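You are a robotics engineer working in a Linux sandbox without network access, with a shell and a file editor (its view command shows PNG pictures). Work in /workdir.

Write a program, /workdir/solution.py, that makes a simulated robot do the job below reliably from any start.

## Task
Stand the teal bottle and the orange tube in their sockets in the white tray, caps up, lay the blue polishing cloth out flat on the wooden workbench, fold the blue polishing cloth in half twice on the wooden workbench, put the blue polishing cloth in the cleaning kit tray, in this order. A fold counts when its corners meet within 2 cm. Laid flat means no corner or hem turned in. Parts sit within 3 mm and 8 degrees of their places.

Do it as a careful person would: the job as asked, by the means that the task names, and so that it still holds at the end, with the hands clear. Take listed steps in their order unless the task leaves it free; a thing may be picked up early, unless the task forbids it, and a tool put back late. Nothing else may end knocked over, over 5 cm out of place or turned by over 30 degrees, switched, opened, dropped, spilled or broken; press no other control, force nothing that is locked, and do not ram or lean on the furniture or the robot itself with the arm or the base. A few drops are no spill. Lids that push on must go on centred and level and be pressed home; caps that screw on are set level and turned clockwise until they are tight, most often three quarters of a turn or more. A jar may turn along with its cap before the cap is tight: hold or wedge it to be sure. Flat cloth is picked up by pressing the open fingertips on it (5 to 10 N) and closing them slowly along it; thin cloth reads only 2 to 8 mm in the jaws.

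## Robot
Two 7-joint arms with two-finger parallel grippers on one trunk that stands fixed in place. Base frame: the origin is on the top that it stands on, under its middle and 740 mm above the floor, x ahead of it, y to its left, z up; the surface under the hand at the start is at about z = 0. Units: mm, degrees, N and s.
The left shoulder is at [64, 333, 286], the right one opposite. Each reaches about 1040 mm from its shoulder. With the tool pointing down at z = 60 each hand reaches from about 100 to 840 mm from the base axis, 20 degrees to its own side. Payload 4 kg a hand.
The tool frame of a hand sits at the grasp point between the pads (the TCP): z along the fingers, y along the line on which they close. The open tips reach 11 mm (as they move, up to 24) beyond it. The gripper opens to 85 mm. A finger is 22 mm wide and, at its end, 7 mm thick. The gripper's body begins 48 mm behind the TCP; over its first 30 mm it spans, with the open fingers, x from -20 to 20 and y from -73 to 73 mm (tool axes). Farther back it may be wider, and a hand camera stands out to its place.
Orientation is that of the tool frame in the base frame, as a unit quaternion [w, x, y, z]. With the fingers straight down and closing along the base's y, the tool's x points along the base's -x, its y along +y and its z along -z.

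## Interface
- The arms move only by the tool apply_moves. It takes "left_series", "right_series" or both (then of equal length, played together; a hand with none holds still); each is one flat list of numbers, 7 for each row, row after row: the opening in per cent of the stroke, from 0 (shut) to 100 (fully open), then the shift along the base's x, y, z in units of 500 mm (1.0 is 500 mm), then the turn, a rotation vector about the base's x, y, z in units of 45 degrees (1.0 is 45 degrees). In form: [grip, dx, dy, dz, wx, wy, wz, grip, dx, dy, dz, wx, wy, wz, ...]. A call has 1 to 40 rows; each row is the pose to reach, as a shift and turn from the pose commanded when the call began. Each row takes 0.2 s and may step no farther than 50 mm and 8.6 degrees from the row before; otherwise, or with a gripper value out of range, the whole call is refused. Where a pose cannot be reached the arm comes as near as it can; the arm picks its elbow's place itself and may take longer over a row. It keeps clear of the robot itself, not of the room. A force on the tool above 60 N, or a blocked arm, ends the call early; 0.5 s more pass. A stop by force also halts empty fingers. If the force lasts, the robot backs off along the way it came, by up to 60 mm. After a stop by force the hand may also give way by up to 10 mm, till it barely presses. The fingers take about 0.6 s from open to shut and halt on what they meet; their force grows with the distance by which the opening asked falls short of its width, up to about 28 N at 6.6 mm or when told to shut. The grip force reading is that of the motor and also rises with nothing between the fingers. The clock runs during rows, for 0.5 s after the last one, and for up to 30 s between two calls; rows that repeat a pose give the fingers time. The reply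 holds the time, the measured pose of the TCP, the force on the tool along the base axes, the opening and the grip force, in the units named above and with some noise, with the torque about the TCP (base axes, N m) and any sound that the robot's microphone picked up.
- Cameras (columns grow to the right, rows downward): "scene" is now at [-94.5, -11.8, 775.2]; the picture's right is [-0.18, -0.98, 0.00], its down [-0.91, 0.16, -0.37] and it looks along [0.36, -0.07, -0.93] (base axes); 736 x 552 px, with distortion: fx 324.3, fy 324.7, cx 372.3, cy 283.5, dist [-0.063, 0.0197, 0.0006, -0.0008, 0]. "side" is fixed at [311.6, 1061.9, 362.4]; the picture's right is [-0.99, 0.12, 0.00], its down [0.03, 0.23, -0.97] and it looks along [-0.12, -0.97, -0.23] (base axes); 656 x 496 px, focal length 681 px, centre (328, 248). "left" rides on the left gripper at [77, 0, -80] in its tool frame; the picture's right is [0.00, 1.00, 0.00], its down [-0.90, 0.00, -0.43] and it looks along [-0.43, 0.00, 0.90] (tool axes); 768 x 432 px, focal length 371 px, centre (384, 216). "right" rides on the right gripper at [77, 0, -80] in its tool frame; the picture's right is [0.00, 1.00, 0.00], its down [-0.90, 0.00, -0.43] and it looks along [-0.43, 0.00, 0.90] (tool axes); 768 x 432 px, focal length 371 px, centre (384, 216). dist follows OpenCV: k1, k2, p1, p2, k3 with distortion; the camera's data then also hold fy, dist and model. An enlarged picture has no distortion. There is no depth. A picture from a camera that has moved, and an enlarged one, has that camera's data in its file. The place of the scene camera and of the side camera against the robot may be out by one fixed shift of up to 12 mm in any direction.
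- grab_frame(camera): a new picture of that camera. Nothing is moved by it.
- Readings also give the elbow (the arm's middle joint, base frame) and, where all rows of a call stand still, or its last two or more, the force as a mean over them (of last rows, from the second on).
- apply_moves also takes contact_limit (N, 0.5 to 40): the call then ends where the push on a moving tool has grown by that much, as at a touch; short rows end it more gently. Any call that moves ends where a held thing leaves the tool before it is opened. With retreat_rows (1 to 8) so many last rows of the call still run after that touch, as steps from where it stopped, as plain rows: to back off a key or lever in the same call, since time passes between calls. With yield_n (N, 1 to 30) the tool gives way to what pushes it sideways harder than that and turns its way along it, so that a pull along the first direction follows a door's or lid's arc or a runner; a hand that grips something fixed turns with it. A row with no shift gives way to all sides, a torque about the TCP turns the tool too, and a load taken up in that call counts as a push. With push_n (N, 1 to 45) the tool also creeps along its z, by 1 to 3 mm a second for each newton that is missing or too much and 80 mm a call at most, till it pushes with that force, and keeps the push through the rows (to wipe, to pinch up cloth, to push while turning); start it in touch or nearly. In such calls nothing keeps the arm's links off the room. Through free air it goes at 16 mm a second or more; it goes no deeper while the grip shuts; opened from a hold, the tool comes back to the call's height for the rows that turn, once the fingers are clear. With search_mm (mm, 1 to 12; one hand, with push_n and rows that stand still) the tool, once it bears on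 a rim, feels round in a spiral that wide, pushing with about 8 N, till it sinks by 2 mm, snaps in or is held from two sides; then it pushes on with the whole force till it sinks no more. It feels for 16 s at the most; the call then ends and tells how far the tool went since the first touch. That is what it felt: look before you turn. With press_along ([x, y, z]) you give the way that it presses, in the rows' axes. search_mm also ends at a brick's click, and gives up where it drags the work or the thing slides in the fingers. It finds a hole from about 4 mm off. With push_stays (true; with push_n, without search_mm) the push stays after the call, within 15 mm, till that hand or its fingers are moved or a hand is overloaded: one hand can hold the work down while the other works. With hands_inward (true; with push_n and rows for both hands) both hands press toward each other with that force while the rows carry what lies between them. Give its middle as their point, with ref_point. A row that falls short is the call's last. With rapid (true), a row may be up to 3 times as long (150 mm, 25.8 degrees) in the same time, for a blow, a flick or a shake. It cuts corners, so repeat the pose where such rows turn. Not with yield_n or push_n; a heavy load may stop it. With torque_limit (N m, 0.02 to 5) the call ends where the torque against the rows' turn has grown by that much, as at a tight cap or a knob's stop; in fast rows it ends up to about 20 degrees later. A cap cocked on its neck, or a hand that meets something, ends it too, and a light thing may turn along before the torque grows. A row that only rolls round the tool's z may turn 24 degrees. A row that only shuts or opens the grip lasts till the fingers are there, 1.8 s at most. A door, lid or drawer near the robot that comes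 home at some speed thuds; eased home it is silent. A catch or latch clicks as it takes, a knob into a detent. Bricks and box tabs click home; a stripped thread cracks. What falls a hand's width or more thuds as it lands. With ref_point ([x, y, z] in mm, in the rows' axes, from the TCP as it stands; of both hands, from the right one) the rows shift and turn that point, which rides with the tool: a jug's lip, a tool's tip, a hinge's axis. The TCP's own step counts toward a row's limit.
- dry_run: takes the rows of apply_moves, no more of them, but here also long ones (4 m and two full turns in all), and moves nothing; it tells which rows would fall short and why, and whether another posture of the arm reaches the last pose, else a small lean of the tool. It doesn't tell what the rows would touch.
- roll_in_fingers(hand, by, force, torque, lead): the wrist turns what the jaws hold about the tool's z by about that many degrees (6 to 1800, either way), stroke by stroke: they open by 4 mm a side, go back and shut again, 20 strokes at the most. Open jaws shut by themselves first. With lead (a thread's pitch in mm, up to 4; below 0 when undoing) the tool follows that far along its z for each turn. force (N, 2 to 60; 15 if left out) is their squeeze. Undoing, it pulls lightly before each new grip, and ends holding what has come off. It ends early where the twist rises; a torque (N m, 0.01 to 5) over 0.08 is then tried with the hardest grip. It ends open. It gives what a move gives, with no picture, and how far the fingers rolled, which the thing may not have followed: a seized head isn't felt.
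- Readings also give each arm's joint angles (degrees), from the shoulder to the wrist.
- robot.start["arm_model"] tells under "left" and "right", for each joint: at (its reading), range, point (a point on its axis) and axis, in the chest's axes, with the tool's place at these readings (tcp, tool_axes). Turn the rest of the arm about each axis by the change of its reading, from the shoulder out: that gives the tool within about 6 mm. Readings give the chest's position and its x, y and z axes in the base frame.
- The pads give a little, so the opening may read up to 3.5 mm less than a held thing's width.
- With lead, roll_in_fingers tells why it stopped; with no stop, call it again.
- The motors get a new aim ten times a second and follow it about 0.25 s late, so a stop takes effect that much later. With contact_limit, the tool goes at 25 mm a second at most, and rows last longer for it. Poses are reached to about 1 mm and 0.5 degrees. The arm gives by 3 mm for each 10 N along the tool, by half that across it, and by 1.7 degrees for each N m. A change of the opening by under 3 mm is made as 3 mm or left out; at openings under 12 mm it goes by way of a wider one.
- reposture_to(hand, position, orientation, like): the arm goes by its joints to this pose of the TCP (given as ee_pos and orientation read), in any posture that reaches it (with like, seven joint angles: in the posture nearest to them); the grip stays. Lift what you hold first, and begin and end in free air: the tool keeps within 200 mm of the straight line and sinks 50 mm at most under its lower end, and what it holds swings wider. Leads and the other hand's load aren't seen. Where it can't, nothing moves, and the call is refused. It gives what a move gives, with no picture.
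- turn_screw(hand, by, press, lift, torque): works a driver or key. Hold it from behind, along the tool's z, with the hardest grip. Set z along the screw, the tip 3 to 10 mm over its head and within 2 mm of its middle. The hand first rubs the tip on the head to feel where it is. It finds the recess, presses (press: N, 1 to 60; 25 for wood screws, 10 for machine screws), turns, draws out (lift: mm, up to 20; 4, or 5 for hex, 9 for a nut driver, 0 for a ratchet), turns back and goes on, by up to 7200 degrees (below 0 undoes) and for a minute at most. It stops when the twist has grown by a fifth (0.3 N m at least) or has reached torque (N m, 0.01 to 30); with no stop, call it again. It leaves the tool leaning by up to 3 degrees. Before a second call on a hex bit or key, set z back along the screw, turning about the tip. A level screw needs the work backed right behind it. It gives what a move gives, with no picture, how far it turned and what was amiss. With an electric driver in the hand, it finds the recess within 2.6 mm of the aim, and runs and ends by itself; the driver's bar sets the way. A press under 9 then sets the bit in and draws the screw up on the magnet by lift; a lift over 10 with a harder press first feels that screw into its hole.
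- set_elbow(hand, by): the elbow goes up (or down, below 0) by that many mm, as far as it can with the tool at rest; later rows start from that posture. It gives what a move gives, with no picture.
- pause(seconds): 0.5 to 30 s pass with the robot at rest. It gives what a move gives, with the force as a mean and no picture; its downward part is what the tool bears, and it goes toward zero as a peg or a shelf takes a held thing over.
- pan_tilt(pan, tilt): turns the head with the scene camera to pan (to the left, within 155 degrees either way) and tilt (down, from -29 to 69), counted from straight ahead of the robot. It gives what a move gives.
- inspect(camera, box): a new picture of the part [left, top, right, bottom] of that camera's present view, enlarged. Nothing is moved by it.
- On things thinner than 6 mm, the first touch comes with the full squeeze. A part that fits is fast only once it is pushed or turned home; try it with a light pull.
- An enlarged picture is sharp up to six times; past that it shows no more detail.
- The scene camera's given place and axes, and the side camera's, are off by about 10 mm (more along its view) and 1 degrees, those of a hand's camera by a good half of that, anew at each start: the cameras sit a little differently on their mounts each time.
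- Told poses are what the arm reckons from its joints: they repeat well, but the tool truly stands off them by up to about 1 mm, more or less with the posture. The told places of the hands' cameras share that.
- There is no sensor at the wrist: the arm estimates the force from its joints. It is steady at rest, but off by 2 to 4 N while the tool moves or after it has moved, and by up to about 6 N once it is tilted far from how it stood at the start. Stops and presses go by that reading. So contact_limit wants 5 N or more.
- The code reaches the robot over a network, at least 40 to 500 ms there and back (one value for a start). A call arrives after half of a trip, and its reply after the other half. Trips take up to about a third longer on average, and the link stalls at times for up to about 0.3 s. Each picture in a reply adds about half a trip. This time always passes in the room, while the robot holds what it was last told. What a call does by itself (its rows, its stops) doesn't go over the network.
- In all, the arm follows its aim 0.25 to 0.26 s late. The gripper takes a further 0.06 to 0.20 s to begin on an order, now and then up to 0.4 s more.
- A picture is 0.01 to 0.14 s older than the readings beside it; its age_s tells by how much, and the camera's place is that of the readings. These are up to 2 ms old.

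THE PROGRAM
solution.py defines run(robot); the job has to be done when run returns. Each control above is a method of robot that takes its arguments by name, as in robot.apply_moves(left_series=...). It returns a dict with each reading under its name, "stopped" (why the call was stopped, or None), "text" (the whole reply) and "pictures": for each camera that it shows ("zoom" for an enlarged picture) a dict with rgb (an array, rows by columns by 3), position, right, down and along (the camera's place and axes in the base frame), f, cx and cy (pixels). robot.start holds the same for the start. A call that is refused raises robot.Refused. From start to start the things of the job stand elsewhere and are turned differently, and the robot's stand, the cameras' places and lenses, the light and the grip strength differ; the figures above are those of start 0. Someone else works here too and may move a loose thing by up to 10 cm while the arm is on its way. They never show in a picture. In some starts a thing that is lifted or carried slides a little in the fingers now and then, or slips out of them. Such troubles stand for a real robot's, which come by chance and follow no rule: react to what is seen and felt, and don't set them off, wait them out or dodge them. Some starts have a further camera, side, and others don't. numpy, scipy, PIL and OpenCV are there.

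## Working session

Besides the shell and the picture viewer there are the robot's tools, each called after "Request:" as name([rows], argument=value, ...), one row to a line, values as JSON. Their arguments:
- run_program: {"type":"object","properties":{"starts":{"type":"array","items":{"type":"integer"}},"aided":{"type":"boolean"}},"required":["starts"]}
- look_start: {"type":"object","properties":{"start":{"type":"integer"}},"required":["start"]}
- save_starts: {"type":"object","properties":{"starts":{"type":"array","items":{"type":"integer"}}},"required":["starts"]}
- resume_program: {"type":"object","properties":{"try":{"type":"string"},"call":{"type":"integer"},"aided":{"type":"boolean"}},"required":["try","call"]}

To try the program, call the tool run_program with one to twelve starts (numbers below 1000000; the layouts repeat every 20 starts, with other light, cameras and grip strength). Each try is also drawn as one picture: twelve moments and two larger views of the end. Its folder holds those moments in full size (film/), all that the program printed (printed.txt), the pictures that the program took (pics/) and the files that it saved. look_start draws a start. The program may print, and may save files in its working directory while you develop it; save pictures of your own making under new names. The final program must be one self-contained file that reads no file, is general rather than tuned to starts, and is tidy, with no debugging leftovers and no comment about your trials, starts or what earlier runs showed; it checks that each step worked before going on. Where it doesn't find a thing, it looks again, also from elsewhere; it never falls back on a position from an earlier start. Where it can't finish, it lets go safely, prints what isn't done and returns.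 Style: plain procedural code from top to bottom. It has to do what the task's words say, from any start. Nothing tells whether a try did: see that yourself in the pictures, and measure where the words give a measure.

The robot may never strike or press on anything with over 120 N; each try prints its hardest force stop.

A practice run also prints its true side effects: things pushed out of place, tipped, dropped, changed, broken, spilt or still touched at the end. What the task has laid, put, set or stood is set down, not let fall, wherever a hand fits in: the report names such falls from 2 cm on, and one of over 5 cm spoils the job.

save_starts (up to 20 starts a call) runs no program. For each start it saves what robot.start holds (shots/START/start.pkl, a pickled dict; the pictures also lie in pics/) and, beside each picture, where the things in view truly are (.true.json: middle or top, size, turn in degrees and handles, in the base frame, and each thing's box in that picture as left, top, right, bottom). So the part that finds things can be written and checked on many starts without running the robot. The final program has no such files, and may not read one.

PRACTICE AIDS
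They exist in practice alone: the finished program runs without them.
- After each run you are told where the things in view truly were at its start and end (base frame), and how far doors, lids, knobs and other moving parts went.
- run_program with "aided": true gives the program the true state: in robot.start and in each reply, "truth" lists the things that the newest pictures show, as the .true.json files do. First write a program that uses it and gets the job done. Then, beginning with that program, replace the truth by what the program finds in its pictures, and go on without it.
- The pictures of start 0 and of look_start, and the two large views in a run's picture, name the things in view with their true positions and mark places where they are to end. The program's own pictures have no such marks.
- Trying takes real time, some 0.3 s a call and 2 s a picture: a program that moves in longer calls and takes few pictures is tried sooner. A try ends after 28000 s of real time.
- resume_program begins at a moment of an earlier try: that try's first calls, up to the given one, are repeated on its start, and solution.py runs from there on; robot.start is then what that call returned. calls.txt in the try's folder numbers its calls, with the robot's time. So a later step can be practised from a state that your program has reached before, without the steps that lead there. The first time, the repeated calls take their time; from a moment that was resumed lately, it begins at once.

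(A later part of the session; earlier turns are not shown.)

```bash
cd /workdir; cat src/e_job.py src/dbg.py; cat t/r7.py; cat src/b_sight.py
```

```text
# ----------------------------------------------------------------- the job

def cloth_in_tray():
    """The outline of the cloth if it lies, still folded, within the tray's large compartment."""
    outline = see_cloth(view_from(at(compartment(), 0), -90, -25, 300), 8)
    if outline is None:
        return None
    reach = np.abs(in_tray_axes(outline - compartment())).max()
    print('reach %d' % reach) #DBG
    return outline if reach < 102 and shape_of(outline) == "quarters" else None


def do_cloth():
    """Takes the cloth on from shape to shape; from the start again where a step has not given its shape."""
    actions = [spread, fold_once, fold_again, put_away]
    place = np.array([380.0, work_middle()])
    for _ in range(12):
        outline = overview(place)
        if clear_of_tray(outline) < 10:
            break
        seen = SHAPES.index(shape_of(outline))
        if _: dbg_report(SHAPES[min(state["stage"] + 1, 3)], False) #DBG
        stage = state["stage"] = seen if seen <= state["stage"] + 1 else 0
        try:
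            place = actions[stage](outline)
        except Trouble as trouble:
            print(f"While trying to {CLOTH_STEPS[stage]}: {trouble}")
            withdraw()
            place = rectangle(outline)[0]
        if actions[stage] is put_away and cloth_in_tray() is not None:
            state["stage"] += 1
            return
    raise Trouble("the cloth is not lying folded in the tray")


def run(robot):
    start = robot.start
    state.clear()
    state.update(robot=robot, now=start, model=start["arm_model"], chest=np.array(start["chest position"], float),
                 opening=dict.fromkeys(HANDS, STROKE), mount=np.zeros(6), wall=715.0, parts={}, lying={}, stage=0)
    as_view(start["pictures"]["right"])
    standing = []
    try:
        lower_elbows()
        survey_tray()
        for colour in PARTS:
            stand_part(colour)
            standing.append(colour)
        do_cloth()
        dbg_finish() #DBG
        view = locate_tray()
        standing = [colour for colour in PARTS if stands(view, colour)]
    except Trouble as trouble:
        print(f"Stopping here: {trouble}")
        withdraw()
    undone = [f"stand the {colour} {name} in its socket" for colour, name in PARTS.items() if colour not in standing]
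    undone += CLOTH_STEPS[state["stage"]:]
    print("Not done: " + "; ".join(undone) if undone else "The job is done.")


_print = print
_log = open('log.txt', 'w')
def print(*a):
    _print(*a, file=_log, flush=True)
    if a and not str(a[0]).startswith(' '): _print(*a)
np.set_printoptions(legacy='1.25', suppress=True)


def trace(reply, hands, goals={}):
    for h, g in goals.items():
        e = np.linalg.norm(pose(h)[0] - g[0]); a = np.linalg.norm(turn_between(pose(h)[1], g[1]))
        if (e > 12 or a > 4) and not reply['stopped']: print('  SHORT', h, round(e), round(a), np.round(joints(h)), reply['text'][-200:])
    print('  t%.0f' % reply['time'], *['%s p%s g%.1f F%s el%d' % (h[0], np.round(reply[h+'_ee_pos']).astype(int), reply[h+'_finger_gap'], np.round(reply[h+'_contact_force']).astype(int), reply[h+'_elbow'][2]) for h in hands], reply['stopped'] or '', *[k for k in reply if 'leant' in k or 'sound' in k or 'heard' in k or 'short' in k])


def I(v): return ' '.join('%d' % x for x in np.round(np.ravel(v)))


def dbg_report(name, fresh=True):
    if 'true' not in state or (name in V.get('skip', ())): return
    if fresh and name not in ('in tray',): look()
    C = state['true']; D = C[:, None] - C[None]
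    if name == 'flat': print(name, I(C), 'sides', I([np.linalg.norm(C[i] - C[i - 1]) for i in range(4)]), 'open', state['open'], 'top', state['top'])
    elif name.startswith('half'): print(name, 'L', I(C[3] - C[0]), 'R', I(C[2] - C[1]), 'at', I(C[0, :2]), I(C[1, :2]))
    else: print(name, 'x', I(C[:, 0] - C[1, 0]), 'y', I(C[:, 1] - C[1, 1]), 'z', I(C[:, 2]), '= %d / %d' % (np.linalg.norm(D[..., :2], axis=-1).max(), np.linalg.norm(D, axis=-1).max()), 't%d' % state['now']['time'])


def dbg_pinched():
    if 'true' not in state: return
    look(); C = state['true']; l, r = tip_of('left'), tip_of('right')
    d = lambda c, t: abs(c[0] - t[0])
    print('pinched far-near L %d (%d %d) R %d (%d %d)' % (d(C[3], l) - d(C[0], l), d(C[3], l), d(C[0], l), d(C[2], r) - d(C[1], r), d(C[2], r), d(C[1], r)))


def dbg_hang():
    if 'true' not in state: return
    call('grab_frame', camera='scene')
    dbg_report('Thang')


def zoom(view, point, half):
    u, v = project(view, point); k = view['f'] * half / np.linalg.norm(view['position'] - point)
    try: call('inspect', camera='right', box=[int(u - k * 16 / 9), int(v - k), int(u + k * 16 / 9), int(v + k)])
    except Trouble as e: print('  ', e)


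def quick_survey():
    k = which()
    if k not in MOUNTS: return survey_tray()
    off = np.array({3: (0, 50), 17: (-50, -50)}.get(k % 20, (0, 0)), float)
    state.update(mount=np.array(MOUNTS[k]), tray=dict(middle=off + [340, -385], axis=np.array([0, 1.]), length=272, width=212),
                 sockets={'teal': np.r_[off + [300, -487], 28.5], 'orange': np.r_[off + [390, -487], 28.5]})


def which():
    s = state['robot'].start
    return min(TABLE, key=lambda k: np.abs(np.array(TABLE[k]) - [*s['left_ee_pos'], *s['right_ee_pos']]).sum())


_call = call
class Cap(BaseException): pass
def call(name, **arguments):
    if state['now']['time'] > V.get('cap', 300): raise Cap()
    reply = _call(name, **arguments)
    if name == 'grab_frame':
        for c in reply.get('truth', []):
            if c['name'] == 'blue polishing cloth':
                state.update(true=np.array(c['own_corners'], float), open=c['lies_open'], top=c['top_z'])
                print('  TRUTH', np.round(c['own_corners']).astype(int).tolist(), 'open', c['lies_open'], 'top', c['top_z'])
            elif 'mist' in c['name'] or 'swab' in c['name']:
                print('  PART', c['name'][:6], c.get('centre'), c.get('yaw'), c.get('tilt'))
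    return reply



MOUNTS = {24: [1.97, 0.83, -3.08, -0.16, 0.5, 0.15], 27: [6.72, -5.15, -7.76, 0.26, -0.08, 0.03], 45: [2.09, -0.61, 6.9, -0.18, -0.21, -0.7], 46: [-5.09, 1.76, -4.69, 0.17, -0.11, -0.04], 49: [3.19, 0.68, 6.75, -0.17, -0.09, -0.53], 50: [1.09, -3.19, -12.72, 0.27, 0.03, 0.1], 53: [3.48, -2.99, -3.76, -0.05, -0.15, 0.06], 57: [-0.04, -0.75, 1.53, -0.15, -0.12, -0.17], 59: [2.5, -3.61, -5.62, -0.02, -0.41, 0.0], 77: [0.73, -5.41, 15.64, 0.12, -0.15, -0.28], 41: [0.4, -1.38, -7.75, -0.19, -0.15, 0.2], 42: [2.79, -2.3, -11.25, -0.13, -0.03, 0.7], 43: [-4.79, -8.41, 1.67, 0.25, -0.38, -0.04], 48: [-1.47, -2.03, 9.03, 0.1, -0.08, -0.04], 51: [0.84, 3.8, 8.59, -0.56, -0.01, 0.15], 52: [-3.14, 3.97, 5.11, -0.44, -0.55, -0.31], 54: [0.15, -1.94, -7.7, 0.4, 0.15, -0.63], 55: [3.97, -5.61, -11.12, 0.0, 0.03, -0.65], 56: [-2.62, -2.49, 22.51, -0.39, -0.16, -0.09], 58: [-0.76, -2.87, -2.93, 0.2, -0.36, 0.41]}

V = dict(twist={'left': -28, 'right': 6}, slant=48, dwell=3, tilt=-25, side=22, short=-3, outw=0, depth=40, rounds=3, skip=('opened', 'half held', 'nipped', 'laid', 'pinned', 'released'), cap=290,
         w1=37, i1=15, pin=1, pinat=68, w=78, rim=15, lt=20, back=120, end=58, push=11, spread=85, push2=7, in2=3)
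B = ('right', 'left')


def spread2d():
    C = state['true']; return np.linalg.norm((C[:, None] - C[None])[..., :2], axis=-1).max()


def run(robot):
    begin(robot)
    mode = PLAN[which()]
    print('V', mode)
    try:
        lower_elbows()
        if mode == 'parts':
            V['cap'] = 330
            quick_survey()
            for colour in ('orange', 'teal'):
                stand_part(colour)
                print('stood', colour, state['now']['time'])
            return
        V.update(mode)
        quick_survey()
        place = np.array([380.0, work_middle()])
        for name, action in (('flat', spread), ('half', fold_once), ('quarters', fold_again)):
            outline = overview(place) if name == 'flat' else outline
            place = action(outline)
            outline = overview(place)
            shape_of(outline)
            dbg_report(name, False)
        if spread2d() > 75: return
        put_away(outline)
        print(lies_in_tray())
        dbg_report('in tray')
    except (Trouble, Cap) as e:
        print('TROUBLE', e)
# ----------------------------------------------------------------- cameras

def project(view, points):
    """Pixels of base-frame points in a picture."""
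    local = (np.asarray(points, float) - view["position"]) @ view["axes"]
    return np.array([view["cx"], view["cy"]]) - 0.5 + view["f"] * local[..., :2] / np.maximum(local[..., 2:], 1.0)


def redraw(view, points):
    """The picture's colours at a grid of base-frame points; black where it shows nothing."""
    pixels = project(view, points).astype(np.float32)
    return cv2.remap(view["rgb"], pixels[..., 0], pixels[..., 1], cv2.INTER_LINEAR)


def overhead(view, centre, half, z, step):
    """The picture redrawn on the level plane z, with the base-frame place of each cell."""
    offsets = np.arange(-half, half + step / 2, step)
    cells = np.stack(np.meshgrid(centre[0] + offsets, centre[1] + offsets, indexing="ij"), -1)
    return redraw(view, np.dstack([cells, np.full(cells.shape[:2], float(z))])), cells


def remounted(view, error):
    """The view with its camera shifted and turned on its mount."""
    position, axes = view["told"]
    return dict(view, position=position + axes @ error[:3], axes=axes @ turn(error[3:]))


def as_view(picture):
    """A picture of the right camera with its colour cast and the known error of its mount taken out."""
    told = (np.array(picture["position"], float), np.array([picture[k] for k in ("right", "down", "along")]).T)
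    view = remounted(dict(picture, told=told, rgb=picture["rgb"].astype(np.float32) / 255), state["mount"])
    if "gain" not in state:
        bench = overhead(view, (400, 0), 300, 0, 4)[0].reshape(-1, 3)
        state["gain"] = WOOD / np.median(bench[(bench[:, 0] > 0.15) & (bench[:, 0] > 1.15 * bench[:, 2])], 0)
    view["rgb"] *= state["gain"]
    return view


def look():
    return as_view(call("grab_frame", camera="right")["pictures"]["right"])


def viewpoint(target, yaw, lean, distance):
    """The hand's pose from which its camera looks at the target."""
    r = attitude(yaw, lean)
    return np.asarray(target, float) - r @ (CAMERA + unit([-0.43, 0, 0.90]) * distance), r


def coloured(rgb, name):
    hue, saturation, value = np.moveaxis(cv2.cvtColor(rgb, cv2.COLOR_RGB2HSV), -1, 0)
    hues, saturations, dimmest = COLOURS[name]
    return ((hue >= hues[0]) & (hue <= hues[1]) & (saturation >= saturations[0])
            & (saturation <= saturations[1]) & (value >= dimmest))


def patches(mask, least):
    """The connected parts of a mask with at least that many cells, largest first."""
    count, labels, stats, _ = cv2.connectedComponentsWithStats(mask.astype(np.uint8))
    order = sorted(range(1, count), key=lambda i: -stats[i, cv2.CC_STAT_AREA])
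    return [labels == i for i in order if stats[i, cv2.CC_STAT_AREA] >= least]


def morph(mask, operation, size):
    kernel = cv2.getStructuringElement(cv2.MORPH_ELLIPSE, (size, size))
    return cv2.morphologyEx(mask.astype(np.uint8), operation, kernel) > 0


def hull(mask):
    return cv2.fillConvexPoly(np.zeros(mask.shape, np.uint8), cv2.convexHull(cv2.findNonZero(mask.astype(np.uint8))), 1) > 0


def rectangle(points):
    """Middle, unit vector of the long side, length and width of the tightest rectangle."""
    corners = cv2.boxPoints(cv2.minAreaRect(np.asarray(points, np.float32))).astype(float)
    long, short = sorted([corners[1] - corners[0], corners[2] - corners[1]], key=np.linalg.norm, reverse=True)
    return corners.mean(0), unit(long), np.linalg.norm(long), np.linalg.norm(short)


def depth_in(outline, point):
    """How far a point lies inside an outline; below 0 outside."""
    return cv2.pointPolygonTest(outline.astype(np.float32), (float(point[0]), float(point[1])), True)


def view_from(target, yaw, lean, distance):
    """Takes the right hand to a viewpoint, leaning more where its wrist would come near the wall, and looks."""
    for more in range(0, 50, 5):
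        p, r = viewpoint(target, yaw, lean + more, distance)
        if (p - WRIST * r[:, 2])[0] < state["wall"] - WALL_MARGIN - 20:
            break
    swing({"right": (p, r, STROKE)})
    return look()


def search(see, first):
    """Looks over the bench with the right hand until something is seen."""
    places = [(380, -230), (360, -450), (380, 0), (520, -300), (330, -660), (220, -170), (520, -50)]
    for place in [first] + places:
        try:
            found = see(view_from(at(place, 0), 0, -10, 350))
        except Trouble:
            continue
        if found is not None:
            return found
    return None


# ------------------------------------------------------------ tray, sockets

def see_tray(view):
    """The white tray's rectangle, at the height of its rim, and the coloured rings in it, widest first."""
    rgb, cells = overhead(view, view["position"] + 300 * view["axes"][:, 2], 420, 30, 1.0)
    for white in patches(coloured(rgb, "white"), 9000):
        inside = hull(white)
        middle, axis, length, width = rectangle(cells[inside])
        if 240 < length < 310 and 180 < width < 250:
            rings = patches(morph(coloured(rgb, "bright") & morph(inside, cv2.MORPH_ERODE, 11), cv2.MORPH_OPEN, 3), 300)
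            rings = [cells[hull(ring)] for ring in rings]
            rings = [ring.mean(0) for ring in rings if rectangle(ring)[2] < 75 and rectangle(ring)[3] > 22]
            return dict(middle=middle, axis=axis, length=length, width=width, rings=rings, view=view)
    return None


def see_empty_tray(view):
    tray = see_tray(view)
    return tray if tray is not None and len(tray["rings"]) == 2 else None


def see_ring(view, guess):
    """Middle, inner and outer radius of a ring's top, on the plane of the guess, and how plain it is."""
    step, half = 0.25, 58.0
    rgb, _ = overhead(view, guess, half, guess[2], step)
    shades = cv2.GaussianBlur(np.log(rgb + 0.05), (0, 0), 1.5)
    shades = np.dstack([shades.mean(2), 2 * (shades[..., 0] - shades[..., 1]), 2 * (shades[..., 2] - shades[..., 1])])
    slopes = np.gradient(shades, axis=0), np.gradient(shades, axis=1)
    spokes = toward(np.arange(0, 360, 7.5)).T.astype(np.float32)

    def edges(middle, radii):
        points = ((middle + radii[:, None, None] * spokes + half) / step).astype(np.float32)
        along = [cv2.remap(slope, points[..., 1], points[..., 0], cv2.INTER_LINEAR) for slope in slopes]
        return np.sqrt(np.linalg.norm(along[0] * spokes[:, :1] + along[1] * spokes[:, 1:], axis=-1)).mean(-1)

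    def best(middles, radii):
        edge = np.array([edges(middle, radii) for middle in middles])
        apart = radii[None, :] - radii[:, None]
        inner, outer = np.nonzero((apart > 3.5) & (apart < 12))
        pairs = edge[:, inner] + edge[:, outer]
        i, pair = np.unravel_index(pairs.argmax(), pairs.shape)
        return middles[i], radii[inner[pair]], radii[outer[pair]], pairs.max() / (2 * np.median(edge))

    def grid(extent, pitch):
        line = np.arange(-extent, extent + pitch / 2, pitch)
        return np.stack(np.meshgrid(line, line), -1).reshape(-1, 2)

    middle, inner, outer, plainness = best(grid(24.0, 0.8), np.arange(7.0, 30.0, 0.5))
    close = np.arange(-0.6, 0.61, 0.1)
    middle, inner, outer, _ = best(middle + grid(0.8, 0.08), np.r_[inner + close, outer + close])
    return at(guess[:2] + middle, guess[2]), inner, outer, plainness


def fit_mount(sightings, rings):
    """The camera's error on its mount and the rings' places that best explain all sightings."""
    def misses(x):
        pixels = [project(remounted(view, x[:6]), x[6 + 3 * i:9 + 3 * i]) - pixel for view, i, pixel in sightings]
        return np.r_[np.ravel(pixels), x[:3] / 8, x[3:6] / 1.0]

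    fit = least_squares(misses, np.r_[np.zeros(6), np.ravel(rings)], loss="soft_l1")
    return fit.x[:6], fit.x[6:].reshape(-1, 3), np.abs(fit.fun[:-6])


def survey_tray():
    """Finds the tray and its sockets, and from several views of them the right camera's error."""
    views = ((0, -20, 240, 90), (0, -5, 250, -110), (-55, -30, 200, 0), (-115, -5, 250, 40),
             (-90, -30, 370, 0), (-85, -20, 250, -70), (-30, -15, 250, 50), (-140, -20, 240, 0))
    place = (360, -420)
    for attempt in range(3):
        tray = search(see_empty_tray, place)
        if tray is None:
            break
        guesses = [at(ring, 30) for ring in tray["rings"]]
        place = np.mean(tray["rings"], 0)
        sightings = []
        for yaw, lean, distance, aside in views:
            beyond = max((ring - place) @ toward(yaw) for ring in tray["rings"])
            target = at(place + aside * toward(yaw + 90) + beyond * toward(yaw), 20)
            try:
                view = view_from(target, yaw - 10 * attempt, lean, distance)
            except Trouble:
                continue
            for i, guess in enumerate(guesses):
                top, _, _, plainness = see_ring(view, guess)
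                print('  ring', i, np.round(top, 1), round(plainness, 2)) #DBG
                if plainness > PLAIN:
                    sightings.append((view, i, project(view, top)))
            while len(sightings) >= 10 and min(np.bincount([i for _, i, _ in sightings], minlength=2)) >= 3:
                error, rings, misses = fit_mount(sightings, guesses)
                print('  mount', np.round(error, 2), np.round(rings, 1).tolist(), np.round(misses.max(), 2)) #DBG
                if misses.max() < 1.5:
                    tray = see_tray(remounted(tray["view"], error)) or tray
                    tray["axis"] = tray["axis"] * np.sign(tray["axis"] @ (tray["middle"] - place))
                    state.update(mount=error, tray=tray, sockets={"teal": rings[0], "orange": rings[1]})
                    return
                sightings.pop(misses.argmax() // 2)
    raise Trouble("the tray's sockets were not found")


def in_tray_axes(offsets):
    """Offsets on the bench as measures along and across the tray."""
    axis = state["tray"]["axis"]
    return offsets @ np.array([axis, toward(heading(axis) + 90)]).T


def clear_of_tray(outline):
    """How far the outline keeps from the tray."""
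    tray = state["tray"]
    return (np.abs(in_tray_axes(outline - tray["middle"])) - [tray["length"] / 2, tray["width"] / 2]).max(1).min()


def compartment():
    """The middle of the tray's large compartment."""
    tray = state["tray"]
    divider = (state["sockets"]["teal"][:2] - tray["middle"]) @ tray["axis"] + 34
    return tray["middle"] + (divider + tray["length"] / 2 - 2) / 2 * tray["axis"]


def locate_tray():
    """Looks at the tray again and, if it was moved, carries its sockets along."""
    old = state["tray"]
    tray = search(see_tray, old["middle"] - 60 * old["axis"])
    if tray is None:
        raise Trouble("the tray was not found again")
    spin = wrap(heading(tray["axis"]) - heading(old["axis"]), 180)
    print('  tray', np.round(tray["middle"], 1), round(spin, 1), round(tray["length"]), round(tray["width"])) #DBG
    if np.linalg.norm(tray["middle"] - old["middle"]) > 6 or abs(spin) > 3:
        for colour, socket in state["sockets"].items():
            state["sockets"][colour] = at(tray["middle"], 0) + turn([0, 0, spin]) @ (socket - at(old["middle"], 0))
        state["tray"] = dict(tray, axis=toward(heading(old["axis"]) + spin))
    return tray["view"]
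```

```bash
cd /workdir; cat src/c_parts.py; sed -n '/^def put_away/,$p' src_043/d_cloth.py
```

```text
# ----------------------------------------------------------- bottle and tube

def see_part(view, colour, radius=12.0):
    """The middle, radius and length of a lying part's coloured body, and the way to its white cap if that shows."""
    rgb, cells = overhead(view, view["position"] + 250 * view["axes"][:, 2], 400, radius, 1.0)
    found = patches(morph(morph(coloured(rgb, colour), cv2.MORPH_OPEN, 3), cv2.MORPH_CLOSE, 7), 350)
    found = [rectangle(cells[patch]) for patch in found]
    found = [box for box in found if 12 < box[3] < 55 and 1.7 * box[3] < box[2] < 135]
    if not found:
        return None
    middle, axis, _, width = found[0]
    for _ in range(2):
        rgb, cells = overhead(view, middle, 90, width / 2, 0.4)
        found = patches(morph(morph(coloured(rgb, colour), cv2.MORPH_OPEN, 5), cv2.MORPH_CLOSE, 17), 500)
        if not found:
            return None
        body = cells[hull(found[0])]
        middle, axis, length, width = rectangle(body)
    axis = np.linalg.svd(body - body.mean(0), full_matrices=False)[2][0]
    along, across = (cells - middle) @ axis, np.abs((cells - middle) @ [-axis[1], axis[0]])
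    white = coloured(rgb, "white")
    caps = []
    for end in (1, -1):
        strip = (end * along > length / 2 + 1) & (end * along < length / 2 + 9)
        caps.append(white[strip & (across < 5)].mean()
                    - white[strip & (across > width / 2 + 3) & (across < width / 2 + 9)].mean())
    axis = axis if caps[0] > caps[1] else -axis
    floor = FLOOR if clear_of_tray(middle[None]) < 0 else 0.0
    return dict(colour=colour, middle=middle, axis=axis, radius=width / 2, length=length, floor=floor, capped=max(caps) > 0.3)


def find_part(colour):
    """Looks for the lying part, and again from close above until two looks agree."""
    def see(view):
        seen = {name: see_part(view, name) for name in PARTS}
        state["lying"].update({name: part["middle"] for name, part in seen.items() if part})
        return seen[colour]

    part = search(see, state["tray"]["middle"] + 160 * state["tray"]["axis"] + 40 * AHEAD)
    for attempt in range(5):
        if part is None:
            break
        close = see_part(view_from(at(part["middle"], 0), -20 * attempt, -25, 260), colour)
        print('  part', close) #DBG
        if close and np.linalg.norm(close["middle"] - part["middle"]) < 25 and abs(close["axis"] @ part["axis"]) > 0.9:
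            return close
        part = close or search(see, part["middle"])
    return None


def grip_on(part, lean, turned=0):
    """A grip across the lying part's body: high up if it leans, with the camera on the cap's side unless turned."""
    radius, height = part["radius"], max(40.0, 0.62 * part["length"]) if lean else part["length"] / 2
    spot = at(part["middle"] + (height - part["length"] / 2) * part["axis"], part["floor"] + radius)
    r = attitude(heading(-part["axis"]) + turned, lean)
    beyond = tip_reach(2 * radius) - (radius - 1.5 - 11 * np.sin(np.radians(abs(lean)))) / np.cos(np.radians(lean))
    return dict(part, lean=lean, turned=turned, beyond=beyond, height=height, lying=(spot - beyond * r[:, 2], r))


def within_reach(p, r):
    down = (p, r, 0)
    return best_posture("right", [raised(down), down, raised(down)]) is not None


def any_grip(part):
    """A grip on the lying part that the arm can reach, or None."""
    grips = (grip_on(part, lean, turned) for lean in (0, 20, -20) for turned in (0, 180))
    return next((grip for grip in grips if within_reach(*grip["lying"])), None)


def still_there(part):
    """Whether the right camera shows the part's colour where it is thought to lie, and not beside it."""
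    across = np.array([-part["axis"][1], part["axis"][0]])
    along = part["middle"] + np.outer(np.linspace(-0.35, 0.2, 20) * part["length"], part["axis"])
    view, shares = look(), []
    for aside in (part["radius"] - 3, part["radius"] + 6):
        lines = [[at(xy + side * aside * across, part["floor"] + part["radius"]) for xy in along] for side in (1, -1)]
        shares.append(coloured(redraw(view, np.array(lines)), part["colour"]).mean(1))
    print('  there', np.round(shares, 2).tolist()) #DBG
    return shares[0].mean() > 0.3 and shares[1].max() < 0.3


def lower_to(p, r):
    """Goes gently to a pose. False if something firm is in the way."""
    for _ in range(3):
        if not move("right", p, r, contact_limit=7) or np.linalg.norm(pose("right")[0] - p) < 2:
            return True
        if call("pause", seconds=0.5)["right_contact_force"][2] > 6:
            break
    return False


def cramped(part):
    """Whether a wall of the tray stands where the fingers would go down beside the part."""
    across = (part["radius"] + 24) * toward(heading(part["axis"]) + 90)
    spots = np.array([part["middle"] + side * across + end * part["axis"] for side in (1, -1) for end in (-10, 25)])
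    if part["floor"]:
        return np.abs(in_tray_axes(spots - compartment())).max() > 98
    return clear_of_tray(spots) < 0


def roll_part(part):
    """Rolls the part out toward the open under a fingertip."""
    across, top = toward(heading(part["axis"]) + 90), part["floor"] + 2 * part["radius"]
    goal = compartment() + 35 * AHEAD if part["floor"] else spare_place(part)["middle"]
    way = across * np.sign(across @ (goal - part["middle"]))
    outward = unit(part["middle"] - forward("right", READY)[2][1, :2])
    for tilt in (0, 10, 20, 30):
        r = tipped(attitude(wrap(heading(across) + 60, 180) - 60), outward, tilt)
        touch = tip_leg("right", at(part["middle"] - 8 * way, top + 3 + tilt / 5), r, 0)
        if within_reach(*touch[:2]):
            break
    swing({"right": leg("right", touch[0] + 35 * UP, r, 0)}, {"right": [touch]})
    lower_to(*touch[:2])
    p = pose("right")[0]
    play({"right": [(p + at(ahead * way, 0), r, 0) for ahead in (0, 0, 0, 0, 6, 12, 18, 24, 30, 35, 35)]},
         push_n=5, press_along=[0, 0, -1])
    travel({"right": [raised(leg("right", pose("right")[0]))]})


def grip_mark(colour):
    """For each row of the right camera's picture, whether the part's colour shows between the fingers."""
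    strip = look()["rgb"][:, 372:397]
    return coloured(strip / np.maximum(strip.max(2, keepdims=True), 0.05), colour).mean(1) > 0.5


def check_grip(grip):
    """Makes sure that the part still sits in the fingers as it was taken; if it has slid, it is laid down."""
    if not holding("right"):
        raise Slip("the part slipped out of the fingers")
    mark, edge = grip_mark(grip["colour"]), grip["edge"]
    print('  mark', edge, mark[150:].argmax() + 150, mark[edge:edge + 18].mean(), mark[max(0, edge - 18):edge + 1].mean()) #DBG
    if edge and (mark[edge:edge + 18].mean() < 0.25 or mark[edge - 18:edge].mean() > 0.6):
        lay_aside(grip)
        raise Trouble("the part slid in the fingers")


def pick_part(grip):
    """Takes up the lying part and notes where its cap begins in the picture."""
    (p, r), width = grip["lying"], 2 * grip["radius"]
    down = (p, r, width + 18)
    swing({"right": (p + UP * (width + 14), r, width + 18)}, {"right": [down, raised(down)]})
    if not still_there(grip):
        raise Trouble("the part has been moved")
    if not lower_to(p, r):
        withdraw()
        roll_part(grip)
        raise Trouble("the fingers met something on their way down")
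    set_fingers(["right"], 0)
    if abs(gap("right") - width + 1) > 4.5:
        raise Trouble("the fingers did not close on the part")
    grip["edge"] = int(grip_mark(grip["colour"]).argmax())
    travel({"right": [leg("right", p + 25 * UP), raised(leg("right", p))]}, 150.0)


def spare_place(part):
    """The part as it would lie beside the tray, clear of the other part, where it is easy to take up."""
    def free_space(place):
        return min([115.0] + [np.linalg.norm(place - xy) for name, xy in state["lying"].items() if name != part["colour"]])

    beside = state["tray"]["middle"] + 185 * state["tray"]["axis"]
    return dict(part, middle=max(beside - 20 * AHEAD, beside + 115 * AHEAD, key=free_space), axis=AHEAD, floor=0.0)


def lay_aside(grip):
    """Lays the held part down beside the tray and lets go of it."""
    p, r = grip_on(spare_place(grip), grip["lean"], grip["turned"])["lying"]
    if not within_reach(p, r):
        p, r = grip_on(dict(spare_place(grip), axis=grip["axis"]), grip["lean"], grip["turned"])["lying"]
    travel({"right": [raised(leg("right", pose("right")[0]))]})
    swing({"right": leg("right", p + 45 * UP, r)})
    lower_to(p, r)
    set_fingers(["right"], 2 * grip["radius"] + 18)
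    travel({"right": [raised(leg("right", p))]})


def upright_pose(grip, foot):
    """The hand's pose that stands the held part with its foot at that place, reaching in over the tray's end."""
    r = attitude(heading(state["tray"]["axis"]) - 195, grip["lean"] - 90)
    return foot + UP * grip["height"] - grip["beyond"] * r[:, 2], r


def seat_part(grip, socket):
    """Carries the held part over its socket, turns it upright and lowers it in, or else lays it down again."""
    seated, r = upright_pose(grip, at(socket, FLOOR))
    over = leg("right", *upright_pose(grip, socket + 12 * UP))
    check_grip(grip)
    swing({"right": raised(over)}, {"right": [leg("right", seated, r)]})
    travel({"right": [over]})
    check_grip(grip)
    lower_to(seated - 3 * UP, r)
    if pose("right")[0][2] > seated[2] + 6:
        play({"right": [(*pose("right"), 0)] * 2}, push_n=10, search_mm=7, press_along=[0, 0, -1])
        print('searched', state['now']['text'][-300:]) #DBG
    print('left', np.round(pose("right")[0] - seated, 1)) #DBG
    if pose("right")[0][2] > seated[2] + 13:
        lay_aside(grip)
        raise Trouble("the part did not go into its socket")
    set_fingers(["right"], 2 * grip["radius"] + 18)
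    back = leg("right", pose("right")[0] - 45 * r[:, 2] + UP * 10)
    travel({"right": [back, raised(back)]})


def stands(view, colour):
    """Whether the picture shows the part upright in its socket: its colour above the ring, and its white cap."""
    part, socket = state["parts"][colour], state["sockets"][colour]
    round_it = socket[:2] + part["radius"] * toward(np.arange(0, 360, 20)).T
    body = project(view, [at(xy, z) for xy in round_it for z in (socket[2] + 4, part["length"])])
    cap = project(view, [at((xy + 2 * socket[:2]) / 3, part["length"] + 14) for xy in round_it])
    shares = []
    for pixels, name in ((body, colour), (cap, "white")):
        area = cv2.fillConvexPoly(np.zeros(view["rgb"].shape[:2], np.uint8), cv2.convexHull(pixels.astype(np.int32)), 1)
        shares.append(coloured(view["rgb"], name)[area > 0].sum() / max(1, area.sum()))
    print('stands', colour, np.round(shares, 2)) #DBG
    return shares[0] > 0.15 and shares[1] > 0.4


def stand_part(colour):
    """Stands one part in its socket, beginning anew after a miss or a slip."""
    for _ in range(16):
        try:
            part = find_part(colour)
            if part is None:
                break
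            state["parts"][colour], grip = part, grip_on(part, 20)
            ready = part["capped"] and not part["floor"] and within_reach(*grip["lying"])
            grip = grip if ready else any_grip(part)
            if grip is None or cramped(part):
                roll_part(part)
            elif not ready:
                pick_part(grip)
                lay_aside(grip)
            else:
                pick_part(grip)
                seat_part(grip, state["sockets"][colour])
                if stands(locate_tray(), colour):
                    return
        except Trouble as trouble:
            print(f"Standing the {colour} part: {trouble}")
            withdraw()
            if "socket" in str(trouble):
                locate_tray()
    if colour not in state["parts"] or not stands(locate_tray(), colour):
        raise Trouble(f"the {colour} part does not stand in its socket")


def put_away(outline):
    """Pinches up all layers along the last crease, carries the cloth hanging and lays it out in the tray."""
    far_left, near_left, _, _ = quadrilateral(outline)
    out = unit(far_left - near_left)
    lead, way = toward(heading(out) + 90), state["tray"]["axis"]
    far, near = outermost(outline, far_left, lead, out), outermost(outline, near_left, lead, -out)
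    apart, width = max(98.0, (far - near) @ out - 48), V['w']
    spots, first, last, ends = {}, {}, {}, {}
    for hand in HANDS:
        spot = (far + near) / 2 - SIDE[hand] * apart / 2 * out
        beside = outline[(np.abs((outline - spot) @ out) < 14) & ((outline - spot) @ lead > -40)]
        spots[hand] = spot + lead * (np.median(beside @ lead) - spot @ lead - width / 2 - V['rim'])
        first[hand], last[hand] = (attitude(heading(v) - 180 + SIDE[hand] * 90, 4) for v in (lead, way))
        ends[hand] = compartment() + V['end'] * way + SIDE[hand] * apart / 2 * toward(heading(way) + 90)
    tail = CLOTH / 2 - width - V['rim'] + 5

    def lift(hand, back, z, tilt):
        return tip_leg(hand, at(spots[hand] - back * lead, z), tipped(first[hand], lead, tilt), 0)

    def hold(hand, short, z, tilt, opening=0):
        return tip_leg(hand, at(ends[hand] - short * way, FLOOR + z), tipped(last[hand], way, tilt), opening)

    tilt, back = V['lt'], V['back']
    carry = {hand: [lift(hand, 8, 35, tilt / 4), lift(hand, 45, 110, tilt), lift(hand, 70, 145, tilt),
                    hold(hand, back, 145, tilt)] for hand in HANDS}
    path = ((back, tail + 25, tilt), (back - 40, tail - 4, tilt), (back / 3, 0.55 * tail, tilt / 2), (8, 20, 0), (0, 7, 1))
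    lay = {hand: [hold(hand, *point) for point in path] for hand in HANDS}
    swing({"right": leg("right", at(spots["right"] - 110 * lead, 170), attitude(-150), width),
           "left": leg("left", at(spots["left"] + 120 * lead - 25 * out, 150), attitude(10), width)})
    pinch(outline, spots, first, width, V['push'])
    print('held', [gap(hand) for hand in HANDS]) #DBG
    dbg_report('Tpinched') #DBG
    travel(carry, 130.0)
    dbg_report('Thang') #DBG
    travel(lay, 80.0)
    dbg_report('Tlaid') #DBG
    play({hand: [hold(hand, opening / 2, 7, 1, opening) for opening in np.r_[0, 0, 0, np.linspace(13, V['spread'], 8)]]
          for hand in HANDS}, push_n=V['push2'])
    travel({hand: [hold(hand, V['spread'] / 2, 40, 1, V['spread'])] for hand in HANDS})
    dbg_report('Tspread') #DBG
    travel({hand: [hold(hand, V['in2'] + 22, z, 1, 44) for z in (40, 36, 8)] for hand in HANDS}, 120.0)
    play({hand: [hold(hand, V['in2'] + opening / 2, 8, 1, opening) for opening in np.r_[44, 44, 44, np.linspace(44, 85, 6)]]
          for hand in HANDS}, push_n=V['push2'])
    travel({hand: [hold(hand, 42, 40, 3, STROKE), hold(hand, 20, 130, 10, STROKE)] for hand in HANDS}, 150.0)
    travel({"left": [leg("left", [300, 100, 170], attitude(20), STROKE)]})
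    return compartment()
```

```bash
cd /workdir; ls runs | tail -30
```

```text
042_start50
042_start51
042_start52
042_start56
042_start57
042_start58
043_start41
043_start42
043_start45
043_start46
043_start48
043_start49
043_start50
043_start51
043_start52
043_start56
043_start57
043_start58
044_start24
044_start43
044_start55
044_start57
044_start60
044_start61
044_start62
044_start64
044_start65
044_start66
044_start67
044_start68
```

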